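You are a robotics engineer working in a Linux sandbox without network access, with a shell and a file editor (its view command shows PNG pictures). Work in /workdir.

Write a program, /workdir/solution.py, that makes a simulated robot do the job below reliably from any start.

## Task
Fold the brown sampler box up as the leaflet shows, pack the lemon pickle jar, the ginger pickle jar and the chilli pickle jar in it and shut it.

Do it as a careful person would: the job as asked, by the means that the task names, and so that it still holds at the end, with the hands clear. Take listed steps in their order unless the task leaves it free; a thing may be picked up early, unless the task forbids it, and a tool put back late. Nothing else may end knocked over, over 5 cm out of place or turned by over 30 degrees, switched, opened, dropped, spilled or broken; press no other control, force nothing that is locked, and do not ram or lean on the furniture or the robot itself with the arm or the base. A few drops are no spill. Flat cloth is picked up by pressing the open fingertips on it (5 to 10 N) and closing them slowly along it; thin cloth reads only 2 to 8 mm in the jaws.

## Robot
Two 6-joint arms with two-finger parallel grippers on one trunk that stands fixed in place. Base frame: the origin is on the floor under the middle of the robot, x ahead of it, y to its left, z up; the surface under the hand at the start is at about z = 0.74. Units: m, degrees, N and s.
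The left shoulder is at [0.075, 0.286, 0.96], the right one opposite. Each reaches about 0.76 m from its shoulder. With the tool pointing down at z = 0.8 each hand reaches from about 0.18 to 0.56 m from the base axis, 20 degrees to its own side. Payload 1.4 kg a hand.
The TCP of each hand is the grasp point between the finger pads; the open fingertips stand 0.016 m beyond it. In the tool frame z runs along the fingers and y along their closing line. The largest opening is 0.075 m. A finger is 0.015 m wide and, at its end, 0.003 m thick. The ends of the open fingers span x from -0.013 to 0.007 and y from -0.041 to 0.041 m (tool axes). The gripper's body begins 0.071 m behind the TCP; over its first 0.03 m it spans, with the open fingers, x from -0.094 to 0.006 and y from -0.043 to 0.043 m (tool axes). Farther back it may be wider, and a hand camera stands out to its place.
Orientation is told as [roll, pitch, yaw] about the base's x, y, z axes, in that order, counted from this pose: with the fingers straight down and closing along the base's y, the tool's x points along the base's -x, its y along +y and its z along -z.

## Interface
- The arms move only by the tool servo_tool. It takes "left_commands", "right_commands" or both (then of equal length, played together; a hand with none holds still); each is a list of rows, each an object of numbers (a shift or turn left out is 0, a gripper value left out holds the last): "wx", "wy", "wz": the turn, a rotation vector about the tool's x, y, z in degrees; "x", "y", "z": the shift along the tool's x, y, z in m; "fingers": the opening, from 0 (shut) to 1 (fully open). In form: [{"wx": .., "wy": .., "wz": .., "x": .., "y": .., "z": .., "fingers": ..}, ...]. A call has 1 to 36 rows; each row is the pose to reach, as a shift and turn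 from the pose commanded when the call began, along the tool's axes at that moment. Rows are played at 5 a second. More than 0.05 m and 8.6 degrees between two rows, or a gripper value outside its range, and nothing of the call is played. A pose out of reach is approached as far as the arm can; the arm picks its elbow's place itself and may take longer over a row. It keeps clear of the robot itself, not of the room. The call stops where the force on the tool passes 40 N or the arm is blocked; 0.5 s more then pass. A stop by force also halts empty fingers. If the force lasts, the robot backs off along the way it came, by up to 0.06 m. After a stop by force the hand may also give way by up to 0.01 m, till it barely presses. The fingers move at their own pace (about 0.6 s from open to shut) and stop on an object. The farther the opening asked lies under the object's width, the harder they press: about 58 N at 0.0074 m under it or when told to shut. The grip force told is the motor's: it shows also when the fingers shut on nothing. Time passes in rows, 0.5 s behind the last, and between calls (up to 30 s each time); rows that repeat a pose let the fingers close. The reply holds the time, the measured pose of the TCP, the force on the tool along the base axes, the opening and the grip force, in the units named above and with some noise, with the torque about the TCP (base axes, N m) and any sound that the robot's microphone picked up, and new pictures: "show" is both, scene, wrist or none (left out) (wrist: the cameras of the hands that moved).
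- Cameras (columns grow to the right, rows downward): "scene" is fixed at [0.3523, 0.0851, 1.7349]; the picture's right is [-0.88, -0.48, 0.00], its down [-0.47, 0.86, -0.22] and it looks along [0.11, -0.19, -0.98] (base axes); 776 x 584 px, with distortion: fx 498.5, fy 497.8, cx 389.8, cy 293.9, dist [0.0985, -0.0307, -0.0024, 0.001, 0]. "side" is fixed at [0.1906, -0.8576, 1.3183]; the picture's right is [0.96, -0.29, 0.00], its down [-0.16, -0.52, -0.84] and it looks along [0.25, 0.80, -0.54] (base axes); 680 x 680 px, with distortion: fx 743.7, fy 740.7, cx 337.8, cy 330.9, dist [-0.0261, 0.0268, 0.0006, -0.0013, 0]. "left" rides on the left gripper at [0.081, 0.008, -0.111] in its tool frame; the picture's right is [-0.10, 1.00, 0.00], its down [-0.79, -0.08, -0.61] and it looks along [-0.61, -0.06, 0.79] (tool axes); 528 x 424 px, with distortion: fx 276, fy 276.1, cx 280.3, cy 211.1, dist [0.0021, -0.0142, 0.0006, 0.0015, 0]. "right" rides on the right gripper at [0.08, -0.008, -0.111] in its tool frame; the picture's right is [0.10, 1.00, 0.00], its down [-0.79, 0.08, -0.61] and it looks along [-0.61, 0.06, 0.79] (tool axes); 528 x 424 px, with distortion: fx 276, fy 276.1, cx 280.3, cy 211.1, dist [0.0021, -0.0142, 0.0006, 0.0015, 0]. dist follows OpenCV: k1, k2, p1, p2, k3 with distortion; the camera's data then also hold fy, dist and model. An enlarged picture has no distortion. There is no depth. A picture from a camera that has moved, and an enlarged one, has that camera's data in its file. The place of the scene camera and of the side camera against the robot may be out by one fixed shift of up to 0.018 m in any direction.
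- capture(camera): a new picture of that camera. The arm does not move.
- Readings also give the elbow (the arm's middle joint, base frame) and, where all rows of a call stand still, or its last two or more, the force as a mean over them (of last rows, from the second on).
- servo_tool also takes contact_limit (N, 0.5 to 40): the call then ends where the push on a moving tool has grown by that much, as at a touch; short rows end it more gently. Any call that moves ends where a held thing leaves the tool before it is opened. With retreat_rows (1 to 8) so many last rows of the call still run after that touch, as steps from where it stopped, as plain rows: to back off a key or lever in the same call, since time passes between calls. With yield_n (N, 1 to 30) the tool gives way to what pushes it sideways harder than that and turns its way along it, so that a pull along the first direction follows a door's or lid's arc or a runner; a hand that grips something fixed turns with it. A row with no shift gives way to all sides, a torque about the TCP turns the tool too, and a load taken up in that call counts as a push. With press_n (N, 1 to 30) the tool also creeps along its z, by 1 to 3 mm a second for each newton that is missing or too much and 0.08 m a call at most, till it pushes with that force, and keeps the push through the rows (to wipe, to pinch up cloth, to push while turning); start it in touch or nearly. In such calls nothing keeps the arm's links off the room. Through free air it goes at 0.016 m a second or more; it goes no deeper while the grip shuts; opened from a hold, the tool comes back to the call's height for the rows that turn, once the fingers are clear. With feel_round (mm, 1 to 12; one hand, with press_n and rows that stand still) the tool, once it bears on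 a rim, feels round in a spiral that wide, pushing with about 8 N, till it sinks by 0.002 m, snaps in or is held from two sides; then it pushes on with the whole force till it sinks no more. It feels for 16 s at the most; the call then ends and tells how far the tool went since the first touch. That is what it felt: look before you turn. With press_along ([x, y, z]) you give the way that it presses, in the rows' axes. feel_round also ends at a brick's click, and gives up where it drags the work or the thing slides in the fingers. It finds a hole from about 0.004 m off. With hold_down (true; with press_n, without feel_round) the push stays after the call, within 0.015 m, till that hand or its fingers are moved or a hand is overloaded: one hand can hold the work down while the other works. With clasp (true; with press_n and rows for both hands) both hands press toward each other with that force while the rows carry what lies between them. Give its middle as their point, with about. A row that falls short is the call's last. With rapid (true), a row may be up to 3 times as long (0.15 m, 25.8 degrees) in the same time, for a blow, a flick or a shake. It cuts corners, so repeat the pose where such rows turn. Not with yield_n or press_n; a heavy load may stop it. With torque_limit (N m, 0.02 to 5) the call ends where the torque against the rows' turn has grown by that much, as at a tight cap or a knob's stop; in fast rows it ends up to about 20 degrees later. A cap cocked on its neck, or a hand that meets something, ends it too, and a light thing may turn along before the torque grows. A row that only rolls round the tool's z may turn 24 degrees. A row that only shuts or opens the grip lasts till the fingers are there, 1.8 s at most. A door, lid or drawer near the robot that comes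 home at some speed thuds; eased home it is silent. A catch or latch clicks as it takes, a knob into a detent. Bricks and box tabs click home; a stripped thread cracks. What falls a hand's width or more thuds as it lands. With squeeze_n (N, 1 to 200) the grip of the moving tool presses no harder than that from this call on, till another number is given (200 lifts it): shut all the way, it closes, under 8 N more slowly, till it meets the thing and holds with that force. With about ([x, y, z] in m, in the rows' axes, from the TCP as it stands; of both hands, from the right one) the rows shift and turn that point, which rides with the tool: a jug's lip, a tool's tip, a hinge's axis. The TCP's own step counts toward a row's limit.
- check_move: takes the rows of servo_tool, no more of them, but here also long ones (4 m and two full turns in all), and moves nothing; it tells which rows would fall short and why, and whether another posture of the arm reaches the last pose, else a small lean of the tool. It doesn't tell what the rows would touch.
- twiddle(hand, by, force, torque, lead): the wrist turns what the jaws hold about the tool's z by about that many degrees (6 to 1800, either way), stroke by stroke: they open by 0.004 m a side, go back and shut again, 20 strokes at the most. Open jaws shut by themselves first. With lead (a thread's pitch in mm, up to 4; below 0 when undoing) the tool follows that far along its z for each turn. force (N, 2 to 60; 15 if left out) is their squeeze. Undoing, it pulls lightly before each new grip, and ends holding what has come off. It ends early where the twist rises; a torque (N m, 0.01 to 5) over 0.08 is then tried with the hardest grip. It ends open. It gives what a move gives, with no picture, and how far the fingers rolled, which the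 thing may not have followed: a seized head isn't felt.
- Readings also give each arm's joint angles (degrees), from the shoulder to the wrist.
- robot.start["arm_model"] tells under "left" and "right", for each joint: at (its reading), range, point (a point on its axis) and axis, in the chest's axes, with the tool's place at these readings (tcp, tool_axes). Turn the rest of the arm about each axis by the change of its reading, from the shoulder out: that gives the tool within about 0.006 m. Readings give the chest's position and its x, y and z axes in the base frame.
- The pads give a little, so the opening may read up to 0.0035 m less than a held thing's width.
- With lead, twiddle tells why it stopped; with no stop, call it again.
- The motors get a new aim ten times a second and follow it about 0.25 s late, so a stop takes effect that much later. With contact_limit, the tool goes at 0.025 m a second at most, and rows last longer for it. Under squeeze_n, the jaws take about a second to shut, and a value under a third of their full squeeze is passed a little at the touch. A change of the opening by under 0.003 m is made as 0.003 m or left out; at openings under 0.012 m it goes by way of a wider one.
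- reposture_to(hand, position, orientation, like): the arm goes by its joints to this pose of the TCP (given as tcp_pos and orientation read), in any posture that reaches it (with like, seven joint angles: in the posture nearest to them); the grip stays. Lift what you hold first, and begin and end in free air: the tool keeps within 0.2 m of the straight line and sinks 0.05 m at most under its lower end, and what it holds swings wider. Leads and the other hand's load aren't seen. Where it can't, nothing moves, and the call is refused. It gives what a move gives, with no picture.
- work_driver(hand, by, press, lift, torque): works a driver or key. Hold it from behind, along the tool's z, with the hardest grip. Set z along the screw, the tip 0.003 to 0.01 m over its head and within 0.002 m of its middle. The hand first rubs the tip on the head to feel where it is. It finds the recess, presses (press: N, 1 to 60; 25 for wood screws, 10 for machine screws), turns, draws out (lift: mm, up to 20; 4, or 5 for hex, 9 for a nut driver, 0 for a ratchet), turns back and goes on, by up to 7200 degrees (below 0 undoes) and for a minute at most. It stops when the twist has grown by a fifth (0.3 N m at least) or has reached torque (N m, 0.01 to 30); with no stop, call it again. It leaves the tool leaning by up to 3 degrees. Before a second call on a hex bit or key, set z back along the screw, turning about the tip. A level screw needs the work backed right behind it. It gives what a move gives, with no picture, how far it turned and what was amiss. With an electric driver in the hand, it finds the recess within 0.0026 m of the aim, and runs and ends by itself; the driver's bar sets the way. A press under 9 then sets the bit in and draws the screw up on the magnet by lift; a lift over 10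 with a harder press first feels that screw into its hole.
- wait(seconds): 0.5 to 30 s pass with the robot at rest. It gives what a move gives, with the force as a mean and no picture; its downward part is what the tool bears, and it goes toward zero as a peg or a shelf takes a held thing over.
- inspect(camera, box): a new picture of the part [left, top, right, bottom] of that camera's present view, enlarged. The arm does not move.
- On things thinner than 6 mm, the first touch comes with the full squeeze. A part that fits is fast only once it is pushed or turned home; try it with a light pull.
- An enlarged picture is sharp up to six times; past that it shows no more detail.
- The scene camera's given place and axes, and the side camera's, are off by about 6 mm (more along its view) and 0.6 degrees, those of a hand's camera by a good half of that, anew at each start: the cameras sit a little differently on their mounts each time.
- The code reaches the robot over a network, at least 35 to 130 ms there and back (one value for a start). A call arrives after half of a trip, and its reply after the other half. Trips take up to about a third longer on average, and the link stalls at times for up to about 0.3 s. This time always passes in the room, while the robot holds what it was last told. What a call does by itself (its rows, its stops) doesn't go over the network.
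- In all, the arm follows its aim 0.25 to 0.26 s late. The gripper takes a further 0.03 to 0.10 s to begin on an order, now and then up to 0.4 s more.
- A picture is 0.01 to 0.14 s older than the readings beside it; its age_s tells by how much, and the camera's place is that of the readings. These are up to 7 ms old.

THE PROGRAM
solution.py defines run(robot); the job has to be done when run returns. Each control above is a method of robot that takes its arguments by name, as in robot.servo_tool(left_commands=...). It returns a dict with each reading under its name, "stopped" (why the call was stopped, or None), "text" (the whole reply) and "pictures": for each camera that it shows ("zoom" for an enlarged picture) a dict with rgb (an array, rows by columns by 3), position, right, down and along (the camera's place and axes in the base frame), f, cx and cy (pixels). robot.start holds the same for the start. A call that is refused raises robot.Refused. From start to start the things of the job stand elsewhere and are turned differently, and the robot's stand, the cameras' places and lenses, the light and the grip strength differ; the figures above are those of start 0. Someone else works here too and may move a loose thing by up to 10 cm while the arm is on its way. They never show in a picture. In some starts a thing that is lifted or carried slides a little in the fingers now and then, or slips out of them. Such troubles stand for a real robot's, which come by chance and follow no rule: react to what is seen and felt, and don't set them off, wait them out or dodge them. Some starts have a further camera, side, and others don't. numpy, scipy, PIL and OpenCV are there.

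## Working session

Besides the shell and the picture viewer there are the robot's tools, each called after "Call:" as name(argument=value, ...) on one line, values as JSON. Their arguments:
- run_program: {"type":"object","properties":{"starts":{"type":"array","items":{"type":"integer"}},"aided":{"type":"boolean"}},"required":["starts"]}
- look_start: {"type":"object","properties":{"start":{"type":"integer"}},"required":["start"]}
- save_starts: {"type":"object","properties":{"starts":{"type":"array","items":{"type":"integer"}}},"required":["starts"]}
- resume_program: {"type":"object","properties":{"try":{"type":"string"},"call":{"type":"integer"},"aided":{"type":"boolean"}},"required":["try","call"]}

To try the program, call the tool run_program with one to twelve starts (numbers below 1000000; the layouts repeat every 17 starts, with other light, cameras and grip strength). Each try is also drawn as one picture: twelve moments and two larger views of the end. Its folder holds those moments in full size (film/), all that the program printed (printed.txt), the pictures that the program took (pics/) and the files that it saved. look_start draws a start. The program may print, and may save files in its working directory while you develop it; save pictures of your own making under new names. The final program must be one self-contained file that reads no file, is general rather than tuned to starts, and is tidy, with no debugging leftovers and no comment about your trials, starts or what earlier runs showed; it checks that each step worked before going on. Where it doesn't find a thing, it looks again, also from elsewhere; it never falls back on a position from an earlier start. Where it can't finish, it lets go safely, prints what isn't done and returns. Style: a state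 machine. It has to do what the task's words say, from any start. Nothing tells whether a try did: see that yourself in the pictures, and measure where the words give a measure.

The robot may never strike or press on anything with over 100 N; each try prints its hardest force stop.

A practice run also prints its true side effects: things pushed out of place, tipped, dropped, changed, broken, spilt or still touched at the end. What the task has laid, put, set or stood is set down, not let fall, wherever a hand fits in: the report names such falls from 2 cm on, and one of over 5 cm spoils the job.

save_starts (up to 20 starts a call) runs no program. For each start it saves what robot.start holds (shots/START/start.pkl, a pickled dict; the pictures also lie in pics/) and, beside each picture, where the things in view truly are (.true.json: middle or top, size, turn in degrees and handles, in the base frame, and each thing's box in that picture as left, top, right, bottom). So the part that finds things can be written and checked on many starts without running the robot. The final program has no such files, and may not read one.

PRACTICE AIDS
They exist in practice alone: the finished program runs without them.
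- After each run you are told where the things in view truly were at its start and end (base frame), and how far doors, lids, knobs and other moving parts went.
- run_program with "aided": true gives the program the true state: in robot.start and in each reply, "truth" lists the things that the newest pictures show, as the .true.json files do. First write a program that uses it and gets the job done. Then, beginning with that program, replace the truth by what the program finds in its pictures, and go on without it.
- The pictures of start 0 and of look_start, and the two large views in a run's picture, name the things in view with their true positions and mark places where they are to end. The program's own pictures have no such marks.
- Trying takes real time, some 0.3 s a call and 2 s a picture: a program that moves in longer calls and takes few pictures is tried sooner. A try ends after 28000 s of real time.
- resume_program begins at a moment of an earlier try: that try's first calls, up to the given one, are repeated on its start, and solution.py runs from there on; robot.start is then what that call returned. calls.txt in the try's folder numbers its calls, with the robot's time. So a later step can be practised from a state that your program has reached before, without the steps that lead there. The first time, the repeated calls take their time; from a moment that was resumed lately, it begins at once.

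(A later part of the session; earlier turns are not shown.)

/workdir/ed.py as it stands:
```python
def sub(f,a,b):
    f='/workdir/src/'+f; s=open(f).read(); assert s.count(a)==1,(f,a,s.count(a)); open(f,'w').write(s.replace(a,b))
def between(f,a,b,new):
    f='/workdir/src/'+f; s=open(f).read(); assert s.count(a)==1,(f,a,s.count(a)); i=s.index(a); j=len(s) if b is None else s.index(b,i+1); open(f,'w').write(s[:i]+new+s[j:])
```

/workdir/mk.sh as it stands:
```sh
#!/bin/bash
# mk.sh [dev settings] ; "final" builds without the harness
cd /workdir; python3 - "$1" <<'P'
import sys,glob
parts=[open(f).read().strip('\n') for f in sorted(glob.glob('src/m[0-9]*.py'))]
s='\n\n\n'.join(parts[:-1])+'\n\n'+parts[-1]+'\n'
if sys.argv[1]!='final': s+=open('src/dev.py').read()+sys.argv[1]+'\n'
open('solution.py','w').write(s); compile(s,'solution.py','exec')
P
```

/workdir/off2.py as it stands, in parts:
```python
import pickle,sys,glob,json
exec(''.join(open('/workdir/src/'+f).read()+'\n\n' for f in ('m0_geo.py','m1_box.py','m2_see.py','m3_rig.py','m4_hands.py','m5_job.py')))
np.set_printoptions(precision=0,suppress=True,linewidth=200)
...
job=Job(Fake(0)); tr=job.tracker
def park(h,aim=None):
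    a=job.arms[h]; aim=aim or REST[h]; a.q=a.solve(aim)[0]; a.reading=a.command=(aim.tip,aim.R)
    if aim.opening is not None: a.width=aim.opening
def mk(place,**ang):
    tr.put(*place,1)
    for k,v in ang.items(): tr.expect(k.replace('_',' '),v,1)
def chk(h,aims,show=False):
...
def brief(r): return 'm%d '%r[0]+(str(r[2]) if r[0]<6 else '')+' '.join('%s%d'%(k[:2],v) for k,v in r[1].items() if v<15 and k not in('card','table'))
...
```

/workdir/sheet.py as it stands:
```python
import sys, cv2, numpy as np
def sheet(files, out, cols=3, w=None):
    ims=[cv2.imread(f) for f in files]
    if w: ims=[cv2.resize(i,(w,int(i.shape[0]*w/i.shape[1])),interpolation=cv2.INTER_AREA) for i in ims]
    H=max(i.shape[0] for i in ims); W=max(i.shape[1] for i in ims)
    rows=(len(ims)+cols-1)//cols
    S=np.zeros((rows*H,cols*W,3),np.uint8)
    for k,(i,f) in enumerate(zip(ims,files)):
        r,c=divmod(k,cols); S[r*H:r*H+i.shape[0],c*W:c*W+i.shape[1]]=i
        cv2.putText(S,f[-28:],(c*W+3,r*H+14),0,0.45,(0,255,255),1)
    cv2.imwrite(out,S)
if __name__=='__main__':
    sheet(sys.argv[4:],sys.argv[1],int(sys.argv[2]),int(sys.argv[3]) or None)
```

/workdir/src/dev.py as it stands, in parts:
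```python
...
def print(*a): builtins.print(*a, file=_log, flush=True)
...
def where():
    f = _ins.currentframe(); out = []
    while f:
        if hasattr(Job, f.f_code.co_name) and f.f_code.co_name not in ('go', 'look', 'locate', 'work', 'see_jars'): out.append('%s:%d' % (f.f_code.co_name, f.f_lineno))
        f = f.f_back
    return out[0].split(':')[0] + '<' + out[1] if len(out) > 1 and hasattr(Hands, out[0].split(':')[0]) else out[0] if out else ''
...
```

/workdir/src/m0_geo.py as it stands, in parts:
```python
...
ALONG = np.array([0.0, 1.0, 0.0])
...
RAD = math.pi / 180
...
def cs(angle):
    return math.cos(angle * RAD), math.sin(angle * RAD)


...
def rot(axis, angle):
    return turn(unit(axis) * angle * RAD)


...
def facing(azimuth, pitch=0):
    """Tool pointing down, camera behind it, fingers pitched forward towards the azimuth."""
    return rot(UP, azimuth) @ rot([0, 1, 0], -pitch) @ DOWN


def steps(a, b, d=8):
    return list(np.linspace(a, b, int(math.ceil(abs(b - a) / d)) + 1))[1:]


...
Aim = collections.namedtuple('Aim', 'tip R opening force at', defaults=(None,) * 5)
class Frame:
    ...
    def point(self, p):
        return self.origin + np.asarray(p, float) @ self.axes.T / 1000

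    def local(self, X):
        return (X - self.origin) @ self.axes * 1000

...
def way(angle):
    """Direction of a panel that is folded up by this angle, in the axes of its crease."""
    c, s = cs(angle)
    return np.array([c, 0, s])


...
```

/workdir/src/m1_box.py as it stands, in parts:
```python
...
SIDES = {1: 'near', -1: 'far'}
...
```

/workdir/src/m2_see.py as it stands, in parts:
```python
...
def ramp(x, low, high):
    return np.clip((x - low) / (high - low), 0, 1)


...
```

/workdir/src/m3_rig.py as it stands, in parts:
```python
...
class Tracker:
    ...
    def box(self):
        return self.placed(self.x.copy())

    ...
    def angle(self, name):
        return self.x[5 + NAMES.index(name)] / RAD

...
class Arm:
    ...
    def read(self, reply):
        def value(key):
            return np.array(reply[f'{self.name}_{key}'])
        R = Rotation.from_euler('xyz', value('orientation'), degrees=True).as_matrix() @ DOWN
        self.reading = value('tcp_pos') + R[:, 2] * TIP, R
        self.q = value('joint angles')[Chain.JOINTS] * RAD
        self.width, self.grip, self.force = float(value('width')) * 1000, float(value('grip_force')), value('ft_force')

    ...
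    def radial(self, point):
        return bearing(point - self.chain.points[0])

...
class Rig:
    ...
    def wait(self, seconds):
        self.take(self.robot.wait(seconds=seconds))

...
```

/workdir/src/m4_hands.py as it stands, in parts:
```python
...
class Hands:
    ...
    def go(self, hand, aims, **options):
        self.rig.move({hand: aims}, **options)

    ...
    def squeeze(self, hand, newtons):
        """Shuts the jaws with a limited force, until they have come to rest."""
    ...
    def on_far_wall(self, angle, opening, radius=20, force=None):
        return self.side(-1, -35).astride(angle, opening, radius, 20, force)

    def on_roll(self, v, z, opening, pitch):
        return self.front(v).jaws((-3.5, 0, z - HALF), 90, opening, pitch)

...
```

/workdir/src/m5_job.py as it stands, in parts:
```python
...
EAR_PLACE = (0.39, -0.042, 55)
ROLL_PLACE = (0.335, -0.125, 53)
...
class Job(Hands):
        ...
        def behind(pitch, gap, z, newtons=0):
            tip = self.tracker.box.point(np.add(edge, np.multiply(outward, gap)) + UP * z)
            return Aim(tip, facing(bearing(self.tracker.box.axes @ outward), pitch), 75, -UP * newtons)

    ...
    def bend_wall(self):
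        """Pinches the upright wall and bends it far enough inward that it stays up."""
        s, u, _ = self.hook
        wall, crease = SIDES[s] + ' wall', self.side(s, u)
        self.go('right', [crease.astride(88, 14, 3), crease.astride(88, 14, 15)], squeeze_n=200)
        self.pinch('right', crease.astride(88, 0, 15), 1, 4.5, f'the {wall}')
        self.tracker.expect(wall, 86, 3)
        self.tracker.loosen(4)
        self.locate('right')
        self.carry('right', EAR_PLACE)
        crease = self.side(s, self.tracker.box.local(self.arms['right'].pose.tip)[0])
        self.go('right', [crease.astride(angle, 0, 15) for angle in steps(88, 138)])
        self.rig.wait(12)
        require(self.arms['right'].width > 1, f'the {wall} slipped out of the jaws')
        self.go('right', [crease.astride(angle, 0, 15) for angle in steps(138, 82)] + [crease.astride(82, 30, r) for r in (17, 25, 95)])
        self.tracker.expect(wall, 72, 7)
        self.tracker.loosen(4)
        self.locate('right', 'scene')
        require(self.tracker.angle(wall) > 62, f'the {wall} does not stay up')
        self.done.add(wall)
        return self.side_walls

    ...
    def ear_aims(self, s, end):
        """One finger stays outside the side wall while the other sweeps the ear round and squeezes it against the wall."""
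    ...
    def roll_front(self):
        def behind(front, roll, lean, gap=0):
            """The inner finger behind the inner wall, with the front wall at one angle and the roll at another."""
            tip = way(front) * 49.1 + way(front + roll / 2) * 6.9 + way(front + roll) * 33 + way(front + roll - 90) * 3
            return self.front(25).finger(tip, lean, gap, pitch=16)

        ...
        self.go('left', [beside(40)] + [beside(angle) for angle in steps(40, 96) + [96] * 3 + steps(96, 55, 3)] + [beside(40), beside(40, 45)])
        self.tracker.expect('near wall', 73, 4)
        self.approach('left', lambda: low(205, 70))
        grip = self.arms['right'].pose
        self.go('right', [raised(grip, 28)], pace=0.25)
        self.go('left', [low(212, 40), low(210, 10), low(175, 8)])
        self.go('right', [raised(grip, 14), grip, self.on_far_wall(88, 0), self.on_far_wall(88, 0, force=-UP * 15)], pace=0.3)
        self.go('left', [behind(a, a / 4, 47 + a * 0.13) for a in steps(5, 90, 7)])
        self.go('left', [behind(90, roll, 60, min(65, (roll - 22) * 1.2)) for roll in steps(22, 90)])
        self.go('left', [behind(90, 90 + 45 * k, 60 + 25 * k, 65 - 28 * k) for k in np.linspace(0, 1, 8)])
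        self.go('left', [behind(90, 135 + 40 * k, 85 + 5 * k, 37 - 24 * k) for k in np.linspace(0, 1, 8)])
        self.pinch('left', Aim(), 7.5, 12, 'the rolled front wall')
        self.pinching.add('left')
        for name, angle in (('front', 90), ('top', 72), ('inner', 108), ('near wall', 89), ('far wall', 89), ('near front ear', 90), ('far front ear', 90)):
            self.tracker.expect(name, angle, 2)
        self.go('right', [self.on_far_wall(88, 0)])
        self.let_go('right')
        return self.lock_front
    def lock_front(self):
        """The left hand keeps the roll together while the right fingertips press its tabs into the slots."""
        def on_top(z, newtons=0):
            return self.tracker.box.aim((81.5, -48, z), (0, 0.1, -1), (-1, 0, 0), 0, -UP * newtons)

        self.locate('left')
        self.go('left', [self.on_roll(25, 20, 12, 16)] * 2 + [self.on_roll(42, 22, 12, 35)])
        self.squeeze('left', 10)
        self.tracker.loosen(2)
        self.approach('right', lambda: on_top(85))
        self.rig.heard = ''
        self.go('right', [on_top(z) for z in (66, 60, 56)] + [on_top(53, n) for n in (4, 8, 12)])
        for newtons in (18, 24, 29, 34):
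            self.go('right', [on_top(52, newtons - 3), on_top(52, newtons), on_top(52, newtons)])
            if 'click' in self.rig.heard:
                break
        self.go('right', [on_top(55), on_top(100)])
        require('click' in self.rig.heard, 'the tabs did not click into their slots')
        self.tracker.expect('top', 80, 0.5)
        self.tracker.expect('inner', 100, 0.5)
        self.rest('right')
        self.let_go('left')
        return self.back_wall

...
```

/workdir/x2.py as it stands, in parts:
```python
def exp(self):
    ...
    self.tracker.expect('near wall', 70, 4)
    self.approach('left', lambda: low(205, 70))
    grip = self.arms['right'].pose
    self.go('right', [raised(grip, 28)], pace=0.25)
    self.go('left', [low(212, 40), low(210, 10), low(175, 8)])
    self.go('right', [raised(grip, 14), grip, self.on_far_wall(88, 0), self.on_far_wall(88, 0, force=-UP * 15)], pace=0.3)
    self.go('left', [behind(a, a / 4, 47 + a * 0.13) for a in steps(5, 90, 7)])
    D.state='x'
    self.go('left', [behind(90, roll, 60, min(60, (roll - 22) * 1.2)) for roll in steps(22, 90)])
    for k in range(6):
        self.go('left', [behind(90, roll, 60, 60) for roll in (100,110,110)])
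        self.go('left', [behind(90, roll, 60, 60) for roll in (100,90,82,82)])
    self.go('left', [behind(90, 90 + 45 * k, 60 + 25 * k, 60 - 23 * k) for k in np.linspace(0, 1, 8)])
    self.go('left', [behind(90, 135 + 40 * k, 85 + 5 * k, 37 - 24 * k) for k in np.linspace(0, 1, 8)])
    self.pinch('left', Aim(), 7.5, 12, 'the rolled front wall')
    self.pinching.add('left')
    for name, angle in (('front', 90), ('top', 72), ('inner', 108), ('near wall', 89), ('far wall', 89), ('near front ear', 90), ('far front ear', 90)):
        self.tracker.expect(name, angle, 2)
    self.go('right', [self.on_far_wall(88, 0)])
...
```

Call:
resume_program(try="078_start13", call=159, aided=true)

```text
start 13: the program ran to its end; ended at 340 s after 73 calls; force stops 0; side effects: sampler front is still touched; sampler inner is still touched; picture: runs/080_start13/film.png
truly, at the start (base frame, m): brown sampler box middle [0.503, -0.16, 0.741], turned 155.0 degrees; lemon pickle jar middle [0.582, 0.055, 0.76], turned 112.0 degrees; brown sampler box inside top [0.503, -0.162, 0.743], turned 155.0 degrees; ginger pickle jar middle [0.44, 0.176, 0.76], turned 132.0 degrees; chilli pickle jar middle [0.687, -0.004, 0.76], turned 164.0 degrees; brown sampler box right side middle [0.407, -0.116, 0.741], turned to 0.0 degrees (shut 90.0, open 0.0); brown sampler box right back ear middle [0.361, -0.217, 0.741], turned to 0.0 degrees (shut 90.0, open 0.0); brown sampler box right front ear middle [0.454, -0.014, 0.741], turned to -0.0 degrees (shut 90.0, open 0.0); brown sampler box right lid wing middle [0.324, -0.32, 0.741], turned to 0.0 degrees (shut 90.0, open 0.0); brown sampler box back wall middle [0.457, -0.261, 0.741], turned to -0.0 degrees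 (shut 90.0, open 0.0); brown sampler box inner wall middle [0.573, -0.009, 0.741], turned to 0.0 degrees (shut 90.0, open 0.0); brown sampler box wall top middle [0.561, -0.034, 0.741], turned to -0.0 degrees (shut 90.0, open 0.0); brown sampler box lid middle [0.413, -0.358, 0.741], turned to 0.0 degrees (shut 90.0, open 0.0); brown sampler box front wall middle [0.55, -0.059, 0.741], turned to -0.0 degrees (shut 90.0, open 0.0); brown sampler box left side middle [0.6, -0.205, 0.741], turned to 0.0 degrees (shut 90.0, open 0.0); brown sampler box left back ear middle [0.553, -0.305, 0.741], turned to 0.0 degrees (shut 90.0, open 0.0)
truly, at the end (base frame, m): brown sampler box middle [0.318, -0.119, 0.742], turned 143.0 degrees; lemon pickle jar middle [0.592, 0.102, 0.76], turned 116.0 degrees; brown sampler box inside top [0.316, -0.121, 0.743], turned 143.0 degrees; ginger pickle jar middle [0.501, 0.171, 0.76], turned 134.0 degrees; chilli pickle jar middle [0.687, -0.004, 0.76], turned 164.0 degrees; brown sampler box right front ear middle [0.326, -0.021, 0.767], turned to 89.8 degrees (shut 90.0, open 0.0); brown sampler box inner wall middle [0.366, -0.056, 0.769], turned to 116.2 degrees (shut 90.0, open 0.0); brown sampler box front wall middle [0.37, -0.051, 0.766], turned to 90.3 degrees (shut 90.0, open 0.0); brown sampler box wall top middle [0.368, -0.053, 0.792], turned to 63.5 degrees (shut 90.0, open 0.0); brown sampler box left front ear middle [0.41, -0.085, 0.767], turned to 89.8 degrees (shut 90.0, open 0.0); brown sampler box right side middle [0.252, -0.069, 0.766], turned to 88.1 degrees (shut 90.0, open 0.0); brown sampler box left side middle [0.383, -0.169, 0.766], turned to 88.1 degrees (shut 90.0, open 0.0); brown sampler box right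 back ear middle [0.223, -0.152, 0.767], turned to 89.5 degrees (shut 90.0, open 0.0); brown sampler box left back ear middle [0.31, -0.219, 0.767], turned to 89.3 degrees (shut 90.0, open 0.0); brown sampler box back wall middle [0.25, -0.208, 0.742], turned to 0.0 degrees (shut 90.0, open 0.0); brown sampler box lid middle [0.185, -0.292, 0.742], turned to 0.0 degrees (shut 90.0, open 0.0)
truly, parts that move: brown sampler box right side turns from 90 (shut) to 0 (open) degrees: 0 at the start, 0 to 92.1 on the way, 88.1 at the end; brown sampler box right back ear turns from 90 (shut) to 0 (open) degrees: 0 at the start, 0 to 90 on the way, 89.5 at the end; brown sampler box right front ear turns from 90 (shut) to 0 (open) degrees: -0 at the start, -0 to 128.2 on the way, 89.8 at the end; brown sampler box right lid wing turns from 90 (shut) to 0 (open) degrees: 0 at the start, 0 to 0 on the way, 0 at the end; brown sampler box back wall turns from 90 (shut) to 0 (open) degrees: -0 at the start, -1.5 to 0.1 on the way, 0 at the end; brown sampler box inner wall turns from 90 (shut) to 0 (open) degrees: 0 at the start, 0 to 126.4 on the way, 116.2 at the end; brown sampler box wall top turns from 90 (shut) to 0 (open) degrees: -0 at the start, -0.3 to 84.4 on the way, 63.5 at the end; brown sampler box lid turns from 90 (shut) to 0 (open) degrees: 0 at the start, 0 to 0.1 on the way, 0 at the end
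```

```bash
cd /workdir; cat $(ls -d runs/* | tail -1)/log.txt
```

```text
resumed 0.0004 /workdir/runs/079_start13/snap159.pkl
  a0 R approach<take_far_wall:1077 s0.75 z6 Fwa=56-3 FFea=83+4 FBea=90-4 Nwa=56-2 NFea=86-2 NBea=90-3 box(331 -129 52 t0) err(2 6 0.1)
  a1 L approach<exp:1839 s0.83 z6 Fwa=52-0 FFea=83+1
  a2 L approach<exp:1842 s0.68 z3 Nwa=69-0
    exp:1849 l tip[70. 23. 49.] F[2. 2. 6.] w59.9 g1 a3 fro=91-91 top=61-61 inn=13-13 Fwa=88-36 FFea=93-8 Nwa=75-6 NFea=119-34 box(330 -135 53 t0) err(3 12 -0.9)
    exp:1851 l tip[67. 24. 41.] F[ 3.  2. 10.] w60.0 g1 a4 top=72-72 FFea=104-19 Nwa=82-14 NFea=128-44
    exp:1852 l tip[72. 23. 51.] F[0. 1. 1.] w59.9 g1 a5 top=66-66 inn=8-8 FFea=90-4 Nwa=76-8 NFea=117-32
    exp:1851 l tip[68. 23. 40.] F[ 2. -2.  9.] w60.0 g1 a6 top=75-75 inn=11-11 Nwa=84-15 NFea=127-42
    exp:1852 l tip[72. 23. 51.] F[-0. -1.  1.] w59.9 g1 a7 fro=88-89 top=69-69 inn=8-8 Nwa=77-9 NFea=115-31
    exp:1851 l tip[68. 24. 41.] F[2. 4. 8.] w60.0 g2 a8 fro=91-91 top=75-75 inn=10-11 Nwa=84-16 NFea=124-40
    exp:1852 l tip[72. 23. 50.] F[0. 1. 2.] w59.9 g1 a9 fro=88-88 top=70-70 inn=8-8 Nwa=78-10 NFea=114-30
    exp:1851 l tip[68. 24. 39.] F[ 3. -1.  8.] w60.0 g2 a10 fro=91-91 top=78-78 inn=11-11 Nwa=86-17 NFea=124-39
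    exp:1852 l tip[72. 23. 50.] F[-0.  1. -0.] w59.9 g0 a11 fro=88-88 top=71-71 inn=7-7 Nwa=79-11 NFea=112-28
    exp:1851 l tip[68. 23. 40.] F[-0.  1.  8.] w60.0 g2 a12 fro=91-91 top=77-77 inn=10-10 Nwa=86-17 NFea=121-37
    exp:1852 l tip[72. 23. 49.] F[0. 1. 1.] w59.9 g0 a13 fro=88-88 top=72-72 inn=7-7 Nwa=80-12 NFea=112-28
    exp:1851 l tip[68. 24. 38.] F[1. 2. 7.] w60.0 g1 a14 fro=91-91 top=80-80 inn=11-11 Nwa=88-19 NFea=120-35
    exp:1852 l tip[71. 23. 49.] F[ 1. -1.  1.] w59.9 g1 a15 fro=88-89 top=72-72 inn=7-7 Nwa=81-13 NFea=111-26
    exp:1853 l tip[61. 24. 45.] F[ 3.  2. 26.] w38.0 g6 a16 fro=90-91 top=84-84 inn=13-13 Nwa=92-23 NFea=118-33
    exp:1854 l tip[72. 28. 35.] F[-0.  5. 34.] w17.5 g33 a17 top=9-9 inn=126-126 FFea=93-8 NFea=97-13
    pinch<exp:1855 l tip[77. 25. 33.] F[ 1.  4. 30.] w8.2 g49 a18 top=54-54 inn=123-123 FFea=90-5 NFea=90-6
    exp:1859 r tip[-37. -84.  22.] F[-3.  3.  3.] w2.1 g55 a19 fro=91-1 top=56+16 inn=122-14 Fwa=89+0 FFea=90+0 Nwa=92-3 NFea=90+0
    let_go<exp:1860 r tip[-46. -84.  96.] F[-0. -1. -4.] w28.1 g0 a20
== lock_front call 208 t323 cpu5
  a21 L lock_front:1469 s0.71 z7 top=58+14 NFea=90-3 err(1 10 -0.4)
    lock_front:1470 l tip[84. 40. 21.] F[-1. -4. -0.] w12.2 g1 a22 inn=117-9 Nwa=88+2 box(324 -120 56 t0) err(7 -5 -3.4)
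    squeeze<lock_front:1471 l tip[84. 40. 20.] F[-0. -0. -0.] w8.7 g20 a23 top=61+11 inn=119-11 box(318 -119 53 t0) err(13 -6 -0.4)
    squeeze<lock_front:1471 l tip[84. 40. 20.] F[0. 0. 0.] w8.7 g20 a24
  a25 R approach<lock_front:1473 s0.86 z30 fro=90+2 FFea=90-3 err(7 1 0.1)
    lock_front:1475 r tip[ 84. -50.  55.] F[ 3. -1. 13.] w0.0 g41 a26
    lock_front:1477 r tip[ 83. -50.  54.] F[ 2. -1. 20.] w0.0 g41 a27
    lock_front:1477 r tip[ 83. -51.  53.] F[ 1.  0. 24.] w0.0 g41 a28
    lock_front:1477 r tip[ 83. -50.  52.] F[-2.  1. 28.] w0.0 g41 a29
    lock_front:1477 r tip[ 81. -50.  51.] F[ 0.  2. 29.] w0.0 g41 a30 top=63+8 inn=117-10
    lock_front:1480 r tip[ 81. -48.  99.] F[ 1. -0. -2.] w0.0 g41 a31
TROUBLE the tabs did not click into their slots [('lock_front', 1481)]
  a32 
  a33 
  a34 
END call 232 t339 cpu6
```

```bash
cd /workdir
grep '^==' runs/078_start13/log.txt; cat > /tmp/e.py <<'E'
exec(open('/workdir/ed.py').read())
sub('m5_job.py',"""for angle in steps(88, 138)])
        self.rig.wait(12)""","""for angle in steps(88, 145)])
        self.rig.wait(15)""")
sub('m5_job.py',"for angle in steps(138, 82)]","for angle in steps(145, 82)]")
sub('m5_job.py',"""min(65, (roll - 22) * 1.2)) for roll in steps(22, 90)])
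        self.go('left', [behind(90, 90 + 45 * k, 60 + 25 * k, 65 - 28 * k) for k in np.linspace(0, 1, 8)])""",
"""min(60, (roll - 22) * 1.2)) for roll in steps(22, 90)])
        self.go('left', [behind(90, roll, 60, 60) for roll in (100, 112, 112, 100, 88, 88) * 4])
        self.go('left', [behind(90, 90 + 45 * k, 60 + 25 * k, 60 - 23 * k) for k in np.linspace(0, 1, 8)])""")
sub('m5_job.py',"""        self.go('left', [self.on_roll(25, 20, 12, 16)] * 2 + [self.on_roll(42, 22, 12, 35)])
        self.squeeze('left', 10)
""","""        self.go('left', [self.on_roll(25, 20, 14, 16)] * 2 + [self.on_roll(42, 22, 14, 35)] + [self.on_roll(42, 22, 10, 35)] * 3)
""")
E
python3 /tmp/e.py; ./mk.sh "WATCH={'bend_wall':'hand','roll_front':'hand','lock_front':'hand'};STOP='wings'"
```

```text
== side_walls call 45 t78 cpu0
== claw_wall call 45 t78 cpu1
== claw_wall call 54 t101 cpu1
== bend_wall call 60 t111 cpu2
== side_walls call 75 t128 cpu4
== claw_wall call 75 t128 cpu4
== claw_wall call 83 t149 cpu5
== bend_wall call 89 t159 cpu5
== side_walls call 104 t172 cpu7
== back_ears call 104 t172 cpu7
== front_ears call 123 t210 cpu12
== roll_front call 159 t258 cpu16
```

Call:
resume_program(try="078_start13", call=60, aided=true)

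```text
start 13: the program ran to its end; ended at 326 s after 122 calls; force stops 0; side effects: sampler left side is still touched; picture: runs/081_start13/film.png
truly, at the start (base frame, m): brown sampler box middle [0.503, -0.16, 0.741], turned 155.0 degrees; lemon pickle jar middle [0.582, 0.055, 0.76], turned 112.0 degrees; brown sampler box inside top [0.503, -0.162, 0.743], turned 155.0 degrees; ginger pickle jar middle [0.44, 0.176, 0.76], turned 132.0 degrees; chilli pickle jar middle [0.687, -0.004, 0.76], turned 164.0 degrees; brown sampler box right side middle [0.407, -0.116, 0.741], turned to 0.0 degrees (shut 90.0, open 0.0); brown sampler box right back ear middle [0.361, -0.217, 0.741], turned to 0.0 degrees (shut 90.0, open 0.0); brown sampler box right front ear middle [0.454, -0.014, 0.741], turned to -0.0 degrees (shut 90.0, open 0.0); brown sampler box right lid wing middle [0.324, -0.32, 0.741], turned to 0.0 degrees (shut 90.0, open 0.0); brown sampler box back wall middle [0.457, -0.261, 0.741], turned to -0.0 degrees (shut 90.0, open 0.0); brown sampler box inner wall middle [0.573, -0.009, 0.741], turned to 0.0 degrees (shut 90.0, open 0.0); brown sampler box wall top middle [0.561, -0.034, 0.741], turned to -0.0 degrees (shut 90.0, open 0.0); brown sampler box lid middle [0.413, -0.358, 0.741], turned to 0.0 degrees (shut 90.0, open 0.0); brown sampler box front wall middle [0.55, -0.059, 0.741], turned to -0.0 degrees (shut 90.0, open 0.0); brown sampler box left side middle [0.6, -0.205, 0.741], turned to 0.0 degrees (shut 90.0, open 0.0); brown sampler box left back ear middle [0.553, -0.305, 0.741], turned to 0.0 degrees (shut 90.0, open 0.0)
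truly, at the end (base frame, m): brown sampler box middle [0.33, -0.137, 0.741], turned 144.0 degrees; lemon pickle jar middle [0.592, 0.102, 0.76], turned 116.0 degrees; brown sampler box inside top [0.329, -0.139, 0.743], turned 144.0 degrees; ginger pickle jar middle [0.501, 0.171, 0.76], turned 134.0 degrees; chilli pickle jar middle [0.687, -0.004, 0.76], turned 164.0 degrees; brown sampler box left side middle [0.397, -0.186, 0.766], turned to 87.6 degrees (shut 90.0, open 0.0); brown sampler box front wall middle [0.395, -0.047, 0.742], turned to 0.4 degrees (shut 90.0, open 0.0); brown sampler box wall top middle [0.411, -0.025, 0.743], turned to 21.7 degrees (shut 90.0, open 0.0); brown sampler box right front ear middle [0.327, 0.004, 0.766], turned to 2.1 degrees (shut 90.0, open 0.0); brown sampler box left back ear middle [0.328, -0.272, 0.766], turned to 11.2 degrees (shut 90.0, open 0.0); brown sampler box inner wall middle [0.426, -0.004, 0.753], turned to -1.0 degrees (shut 90.0, open 0.0); brown sampler box left front ear middle [0.426, -0.096, 0.767], turned to 77.1 degrees (shut 90.0, open 0.0); brown sampler box right side middle [0.26, -0.087, 0.766], turned to 78.2 degrees (shut 90.0, open 0.0); brown sampler box back wall middle [0.265, -0.228, 0.741], turned to 0.1 degrees (shut 90.0, open 0.0); brown sampler box right back ear middle [0.199, -0.179, 0.766], turned to 9.8 degrees (shut 90.0, open 0.0); brown sampler box left lid wing middle [0.279, -0.372, 0.742], turned to 1.3 degrees (shut 90.0, open 0.0)
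truly, parts that move: brown sampler box right side turns from 90 (shut) to 0 (open) degrees: 0 at the start, 0 to 133.8 on the way, 78.2 at the end; brown sampler box right back ear turns from 90 (shut) to 0 (open) degrees: 0 at the start, -1.9 to 10.2 on the way, 9.8 at the end; brown sampler box right front ear turns from 90 (shut) to 0 (open) degrees: -0 at the start, -0.9 to 2.1 on the way, 2.1 at the end; brown sampler box right lid wing turns from 90 (shut) to 0 (open) degrees: 0 at the start, 0 to 1.4 on the way, 1.3 at the end; brown sampler box back wall turns from 90 (shut) to 0 (open) degrees: -0 at the start, -1.6 to 1.5 on the way, 0.1 at the end; brown sampler box inner wall turns from 90 (shut) to 0 (open) degrees: 0 at the start, -1 to 3.2 on the way, -1 at the end; brown sampler box wall top turns from 90 (shut) to 0 (open) degrees: -0 at the start, -0.6 to 21.7 on the way, 21.7 at the end; brown sampler box lid turns from 90 (shut) to 0 (open) degrees: 0 at the start, -0.3 to 1.5 on the way, -0 at the end
```

```bash
cd /workdir; cat $(ls -d runs/* | tail -1)/log.txt
```

```text
resumed 0.0 /workdir/runs/078_start13/snap060.pkl
== bend_wall call 60 t111 cpu1
    bend_wall:1352 r tip[-50.  80.  17.] F[ 4. -0. -2.] w12.9 g3 a0 Nwa=69-46 box(399 -116 65 t3) err(-3 11 0.1)
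    pinch<bend_wall:1353 r tip[-50.  80.  17.] F[-1.  1.  2.] w2.1 g55 a1 Nwa=83-61 box(395 -114 65 t3) err(1 9 0.1)
  a2 R bend_wall:1356 s0.55 z2 Nwa=83-1 err(1 6 -0.2)
    carry<bend_wall:1357 r tip[ 24. 120.  19.] F[-2.  0.  2.] w2.1 g55 a3 box(393 -50 55 t3) err(3 -58 9.8)
  a4 S carry<bend_wall:1357 s0.84 z3 err(1 7 -0.7)
  a5 R carry<bend_wall:1357 s0.52 z3
    bend_wall:1359 r tip[-54.  71.  28.] F[-1.  3. 24.] w3.6 g55 a6 Fwa=8-8 Nwa=132-50 box(399 -56 55 t8) err(-5 13 -0.7)
    bend_wall:1362 r tip[-51.  94.  93.] F[ 2. -0. -1.] w30.0 g0 a7 Fwa=1-2 Nwa=79+2 box(389 -50 55 t0) err(5 7 -0.7)
  a8 R bend_wall:1365 s0.73 z9 Nwa=79-3 err(-1 1 -0.9)
  a9 S bend_wall:1365 s0.86 z21 err(1 6 -0.7)
== side_walls call 76 t139 cpu3
== claw_wall call 76 t139 cpu3
== claw_wall call 84 t160 cpu4
  a12 R approach<claw_wall:1331 s0.81 z1 Fwa=26-1
== bend_wall call 92 t170 cpu4
    bend_wall:1352 r tip[ -2. -81.  15.] F[ 1. -1. -2.] w13.9 g2 a13 Fwa=68-44 box(381 -48 55 t3) err(8 5 -0.3)
    pinch<bend_wall:1353 r tip[ -2. -80.  16.] F[ 2. -2. -1.] w2.1 g55 a14 Fwa=83-59 box(384 -51 55 t4) err(5 8 -0.3)
  a15 R bend_wall:1356 s0.56 z3 Fwa=83+7 err(1 8 0.1)
    bend_wall:1359 r tip[ -1. -71.  18.] F[ 6. -2. 14.] w5.3 g55 a16 Fwa=133-43 box(377 -47 56 t4) err(8 4 -0.9)
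    bend_wall:1362 r tip[ -2. -96.  94.] F[ 4. -2. -1.] w30.0 g0 a17 Fwa=81+9 box(383 -50 55 t0) err(2 7 0.1)
  a18 R bend_wall:1365 s0.77 z2 Fwa=81-9
  a19 S bend_wall:1365 s0.82 z11 Fwa=81-5
== side_walls call 104 t194 cpu6
== back_ears call 104 t194 cpu6
  a22 R fold_ear:1402 s0.72 z43 Fwa=81-2 NBea=10+86 box(392 -53 58 t0) err(-0 8 -1.1)
  a23 S fold_ear:1402 s0.87 z20 err(2 7 -0.5)
  a25 R fold_ear:1402 s0.73 z7 FBea=11+81 box(395 -49 58 t0) err(-1 3 -0.1)
  a26 S fold_ear:1402 s0.76 z6 err(-0 5 -0.1)
== front_ears call 119 t231 cpu10
  a27 R approach<take_far_wall:1077 s0.74 z10 Fwa=81-4
  a28 L approach<fold_ear:1398 s0.79 z1 Fwa=77-0 Nwa=79-0
  a29 L fold_ear:1402 s0.75 z20 NFea=2+88 box(398 -58 60 t0) err(-1 8 -1.2)
  a30 S fold_ear:1402 s0.80 z12 Fwa=78-3 Nwa=79-3 err(1 7 -0.6)
  a31 S carry<front_ears:1388 s0.75 z1 NBea=10+89 box(335 -128 53 t0)
  a33 L approach<hold_down:1057 s0.64 z13 FBea=11+76
  a34 R approach<fold_ear:1398 s0.66 z3 Fwa=78-6
  a35 R fold_ear:1402 NONE Fwa=67+5 FFea=78+2 box(321 -123 49 t0) err(16 0 4.0)
  a36 S fold_ear:1402 s0.65 z85 Fwa=67-0 FFea=77+6 err(2 5 0.2)
== roll_front call 145 t274 cpu14
  a37 R approach<take_far_wall:1077 s0.69 z7
    take_far_wall<roll_front:1442 r tip[-34. -91.  19.] F[-1.  1.  2.] w40.7 g0 a38
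    pinch<take_far_wall:1080 r tip[-35. -89.  19.] F[ 0. -1. -0.] w2.1 g55 a39 Fwa=65+1 err(1 7 0.2)
    carry<roll_front:1443 r tip[ -27. -105.   19.] F[-2.  2.  1.] w2.1 g56 a40 box(335 -130 53 t0) err(-12 12 -3.8)
  a41 S carry<roll_front:1443 s0.75 z4 err(1 5 -0.4)
  a42 R carry<roll_front:1443 s0.55 z12 Fwa=65-5
  a43 L approach<roll_front:1444 s0.78 z17 FFea=77+2 Nwa=79-0
    roll_front:1445 l tip[ 46. 115.  65.] F[-1.  0. -3.] w0.0 g32 a44
  a45 L approach<roll_front:1447 s0.59 z5 Nwa=79-11
    roll_front:1449 r tip[-35. -88.  45.] F[ 0.  0. -2.] w2.1 g55 a46 Fwa=59+4 box(335 -132 53 t6)
    roll_front:1450 l tip[179.  25.   4.] F[ 5. -4. -1.] w0.0 g31 a47 box(332 -138 54 t6) err(4 13 -1.3)
    roll_front:1451 r tip[-41. -82.  19.] F[-3.  1. 13.] w2.1 g55 a48 fro=2-2 top=4-4 inn=3-3 Fwa=88-25 box(332 -137 54 t0)
    roll_front:1452 l tip[75. 26. 87.] F[-0. -4. -0.] w0.0 g31 a49 top=22-22 inn=-1+1 err(6 13 -1.3)
    roll_front:1453 l tip[75. 24. 43.] F[-0. -0.  0.] w60.2 g0 a50
    roll_front:1454 l tip[74. 25. 42.] F[ 0. -0. -1.] w60.2 g0 a51
    roll_front:1455 l tip[74. 25. 30.] F[ 0. -0.  1.] w37.0 g0 a52
    roll_front:1456 l tip[80. 24. 17.] F[-2. -6. -2.] w13.1 g0 a53
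    pinch<roll_front:1457 l tip[80. 24. 18.] F[ 0.  2. -0.] w0.0 g41 a54
TROUBLE the rolled front wall is not in the jaws [('roll_front', 1457), ('pinch', 1040)]
  a55 
  a56 
  a57 
END call 182 t325 cpu18
```

```bash
cd /workdir; python3 sheet.py v/a.png 3 528 runs/081_start13/a0{21,22,24,25,28,29}.png; sed -n 1,200p runs/081_start13/calls.txt | sed -n 104,135p | cut -c1-150; grep -n "fold_ear" runs/078_start13/log.txt
```

```text
104 194.8 s inspect
105 199.3 s servo_tool
106 201.8 s servo_tool
107 201.9 s capture
108 204.1 s servo_tool
109 208.5 s servo_tool
110 208.6 s capture
111 216.0 s servo_tool
112 216.1 s capture
113 216.5 s inspect
114 221.2 s servo_tool
115 221.3 s capture
116 228.7 s servo_tool
117 228.8 s capture
118 229.3 s inspect
119 231.1 s servo_tool
120 233.5 s servo_tool
121 234.6 s servo_tool
122 234.6 s capture
123 236.0 s servo_tool
124 237.6 s servo_tool
125 238.4 s servo_tool
126 241.8 s servo_tool
127 241.9 s capture
128 248.0 s servo_tool
129 248.1 s capture
130 248.5 s inspect
131 252.7 s servo_tool
132 253.5 s servo_tool
133 255.7 s servo_tool
134 255.8 s inspect
135 256.4 s capture
59:  a28 R approach<fold_ear:1395 s0.64 z7
60:    fold_ear:1396 r tip[-49. 116.  80.] F[-2. -1. -0.] w25.8 g0 a29 Nwa=58+7 NBea=91-91 box(385 -52 56 t0) err(0 8 -1.6)
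61:  a30 R fold_ear:1399 s0.75 z14 Nwa=58-1 NBea=90+2 err(2 9 -0.5)
62:  a31 S fold_ear:1399 s0.89 z6
63:  a32 R approach<fold_ear:1395 s0.71 z11
64:    fold_ear:1396 r tip[ -48. -117.   79.] F[-6.  4. -0.] w26.2 g0 a33 Fwa=60+4 FBea=90-90
65:  a34 R fold_ear:1399 s0.76 z7 Fwa=60-2 FBea=90+2
66:  a35 S fold_ear:1399 s0.76 z5
73:  a41 L approach<fold_ear:1395 s0.84 z1
74:    fold_ear:1396 l tip[ 58. 121.  76.] F[-0. -1. -2.] w42.4 g0 a42 NFea=87-87
75:  a43 L fold_ear:1399 s0.78 z2 NFea=86+3
76:  a44 S fold_ear:1399 s0.78 z8 Fwa=55-2 FBea=90-4
84:  a52 R approach<fold_ear:1395 s0.72 z1
85:    fold_ear:1396 r tip[  54. -127.   78.] F[ 5. -4. -0.] w42.4 g0 a53 FFea=84-84
86:  a54 R fold_ear:1399 s0.66 z10 FFea=84+3 NFea=86-1
87:  a55 S fold_ear:1399 s0.82 z8 NBea=90-4
```

View /workdir/v/a.png

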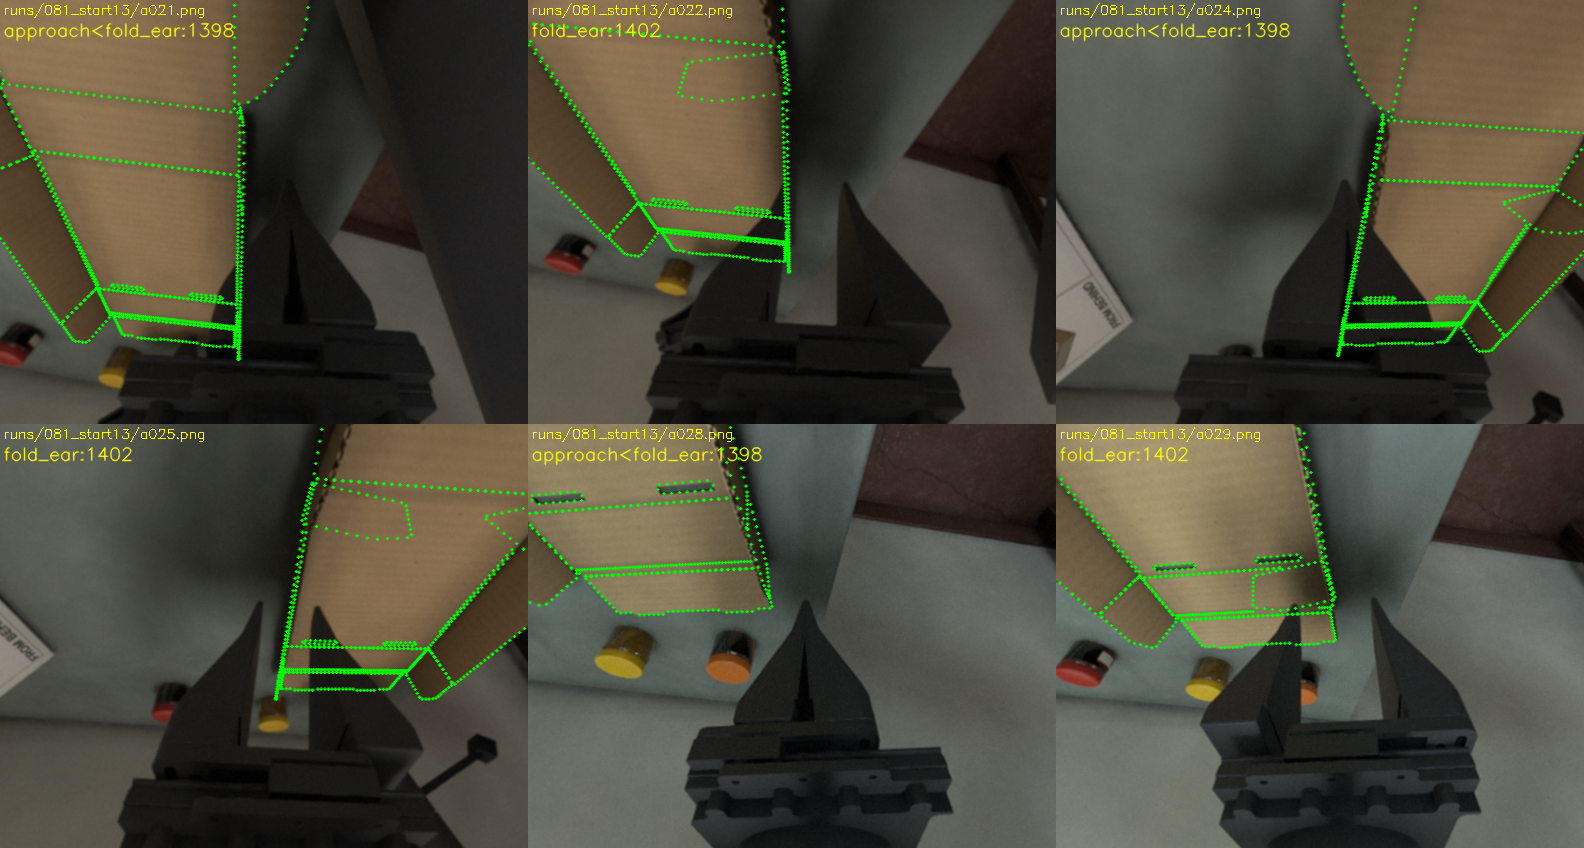

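```bash
cd /workdir
df -h /workdir | tail -1
cat > /tmp/e.py <<'E'
exec(open('/workdir/ed.py').read())
between('m5_job.py',"    def ear_aims(self, s, end):","    # ---- front wall",'''    def ear_aims(self, s, end):
        """One finger sweeps the ear round and squeezes it against the side wall, which the other finger backs.
        The hand leans away from the ear at first, so that it pushes low down and does not tip the wall over."""
        back, wall = end == 'back', self.tracker.angle(SIDES[s] + ' wall')
        crease, beyond = self.side(s, -83.2 if back else 83.2), ALONG * (1 if back else -1)
        upward, inward = way(wall), way(wall + 90)

        def finger(along, inside, pitch, height=24, gap=None, lean=86, yaw=0, force=None):
            tip, gap = upward * height + inward * inside + beyond * along, max(0, inside + 12) if gap is None else gap
            c, n = cs(pitch)
            fingers, swing = -way(lean) * c - ALONG * n, rot(np.cross(beyond, inward), yaw)
            camera = swing @ ALONG
            aim = crease.aim(tip, fingers, camera, gap, force, tip)
            return aim._replace(tip=aim.tip + aim.R[:, 1] * np.sign(aim.R[:, 1] @ crease.axes[:, 0]) * gap / 2000)

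        def sweep(angle, height=24):
            c, n = cs(angle)
            lean, push = np.interp(angle, (30, 110), (wall - 22, 86)), (inward * c - beyond * n) * 2.5 * ramp(angle, 0, 60)
            if back:
                yaw, gap = np.interp(angle, (0, 55, 65, 105), (0, 55, 55, 0)), np.interp(angle, (20, 75, 100, 150), (0, 60, 55, 34))
                return finger(43 * c + 12 * ramp(angle, 50, 100), np.interp(angle, (70, 150), (44, 40)) * n - 5 * c, 28 * ramp(angle, 0, 100), height, gap, lean, yaw, push)
            return finger(44 * c + 8 * ramp(angle, 0, 70), 43 * n - 5 * c, 10 - 6 * ramp(angle, 0, 70), height, None, lean, 0, push)

        aims = [sweep(-15, 75), sweep(-15, 45)] + [sweep(angle) for angle in [-15] + steps(-15, 150 if back else 140, 10)]
        if back:
            return aims + [finger(-30, 20, 28), finger(-41, 12, 28)] + [finger(-41, 4.5, 28, gap=6)._replace(opening=0)] * 5 \\
                + [finger(-41, 14, 28)] * 2 + [finger(-41, 14, 25, 55), finger(-35, 14, 15, 80)]
        return aims + [aims[-1]] * 4 + [finger(-27, 30, 4), finger(-27, 30, 8, 50), finger(-27, 30, 14, 75)]

''')
E
python3 /tmp/e.py; cat > t21.py <<'E'
exec(open('off2.py').read())
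def edge(pts): return np.vstack([np.linspace(a,b,12) for a,b in zip(pts,pts[1:])])
FO=np.vstack([edge(np.array(p,float)) for p in ([(6,3,0),(5,8.3,-21),(5,14,-36),(5,20,-51)],[(-13,2.5,0),(-24.3,3,-16),(-38,4,-38),(-50,4,-55)],[(6,0,0),(6,0,-51)],[(-13,0,0),(-24.3,0,-16),(-38,0,-38),(-50,0,-55)])])
def contact(aim,s,end,th):
    cr=job.side(s,-83.2 if end=='back' else 83.2); b=ALONG*(1 if end=='back' else -1); sg=np.sign(aim.R[:,1]@cr.axes[:,0])
    out=[]
    for side in (-sg,sg):
        P=cr.local(aim.tip+((FO+[0,aim.opening/2,0])*[1,side,1]/1000)@aim.R.T); out.append((P@way(th),P@b,P@way(th+90),P[:,2].min()+1.5))
    h,al,ins,_=out[0]; r=np.hypot(al,ins); ok=(r<57)&(h<np.minimum(48.5,48.5-(r-36)*.476)); a=np.degrees(np.arctan2(ins,al)+1.5/r); a[a<-90]+=360
    h2,al2,ins2,z2=out[1]; m=(h2<48.5)&(al2<0); clear=-ins2[m].max()-1.5 if m.any() else 99
    if not ok.any(): return '-'
    k=np.argmax(np.where(ok,a,-999)); return '%.0f:%.2f%s%s'%(a[k],h[k]*math.cos(a[k]*RAD)/r[k],'' if clear>4 else ' W%.0f'%clear,'' if z2>9 else ' z%.0f'%z2)
for W in (80,68):
  for hand,s,end,place in (('right',1,'back',EAR_PLACE),('right',-1,'back',EAR_PLACE),('left',1,'front',EAR_PLACE),('right',-1,'front',ROLL_PLACE)):
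    mk(place,near_wall=W,far_wall=W); park('left'); park('right')
    if hand=='left': park('right',job.on_far_wall(W,0))
    else:
        tip=tr.box.point((165,20,3) if end=='back' else (170,55,3)); park('left',Aim(tip,facing(job.arms['left'].radial(tip),25),0))
    A=job.ear_aims(s,end); print(W,s,end,brief(chk(hand,A)),'|',' '.join(contact(a,s,end,W+2) for a in A[2:21]))
E
python3 t21.py
```

```text
/dev/vda        252G  2.7G   79G   4% /
80 1 back m28 ch-22 | -15:0.48 -7:0.50 3:0.52 13:0.52 23:0.51 34:0.74 46:0.63 56:0.50 66:0.36 z9 78:0.41 z5 94:-0.11 z6 101:-0.23 106:-0.30 114:-0.40 123:-0.53 132:-0.64 140:-0.74 149:-0.81 157:-0.62
80 -1 back m2 [  9.  58.  60.  86.  68. -51.] | -15:0.48 -7:0.50 3:0.52 13:0.52 23:0.51 34:0.74 46:0.63 56:0.50 66:0.36 z9 78:0.41 z5 94:-0.11 z6 101:-0.23 106:-0.30 114:-0.40 123:-0.53 132:-0.64 140:-0.74 149:-0.81 157:-0.62
80 1 front m22  | -18:0.58 -8:0.62 3:0.63 14:0.61 24:0.57 34:0.51 44:0.43 54:0.64 63:0.44 73:0.28 82:0.12 93:-0.05 102:-0.22 111:-0.35 120:-0.48 129:-0.60 138:-0.42 138:-0.42 138:-0.42
80 -1 front m-99 [ 17.  76.  23.  90.  58. -36.] | -18:0.58 -8:0.62 3:0.63 14:0.61 24:0.57 34:0.51 44:0.43 54:0.64 63:0.44 73:0.28 82:0.12 93:-0.05 102:-0.22 111:-0.35 120:-0.48 129:-0.60 138:-0.42 138:-0.42 138:-0.42
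68 1 back m29 ch-45 | -15:0.48 -7:0.50 3:0.52 13:0.52 23:0.51 34:0.74 46:0.64 56:0.52 65:0.38 78:0.39 z8 93:-0.07 99:-0.18 104:-0.24 112:-0.33 121:-0.36 W3 130:-0.45 W2 139:-0.52 W3 148:-0.58 W4 155:-0.60
68 -1 back m-28 [  6.  86.  14. 116.  63. -58.]le-26 | -15:0.48 -7:0.50 3:0.52 13:0.52 23:0.51 34:0.74 46:0.64 56:0.52 65:0.38 78:0.39 z8 93:-0.07 99:-0.18 104:-0.24 112:-0.33 121:-0.36 W3 130:-0.45 W2 139:-0.52 W3 148:-0.58 W4 155:-0.60
68 1 front m14  | -18:0.58 -8:0.62 3:0.63 14:0.61 24:0.57 z9 34:0.51 z7 44:0.80 z8 55:0.61 64:0.41 73:0.26 83:0.11 93:-0.04 102:-0.19 110:-0.20 120:-0.28 129:-0.36 138:-0.42 138:-0.42 138:-0.42
68 -1 front m-99 [ 13.  80.  23.  95.  50. -42.]le14 | -18:0.58 -8:0.62 3:0.63 14:0.61 24:0.57 z9 34:0.51 z7 44:0.80 z8 55:0.61 64:0.41 73:0.26 83:0.11 93:-0.04 102:-0.19 110:-0.20 120:-0.28 129:-0.36 138:-0.42 138:-0.42 138:-0.42
```

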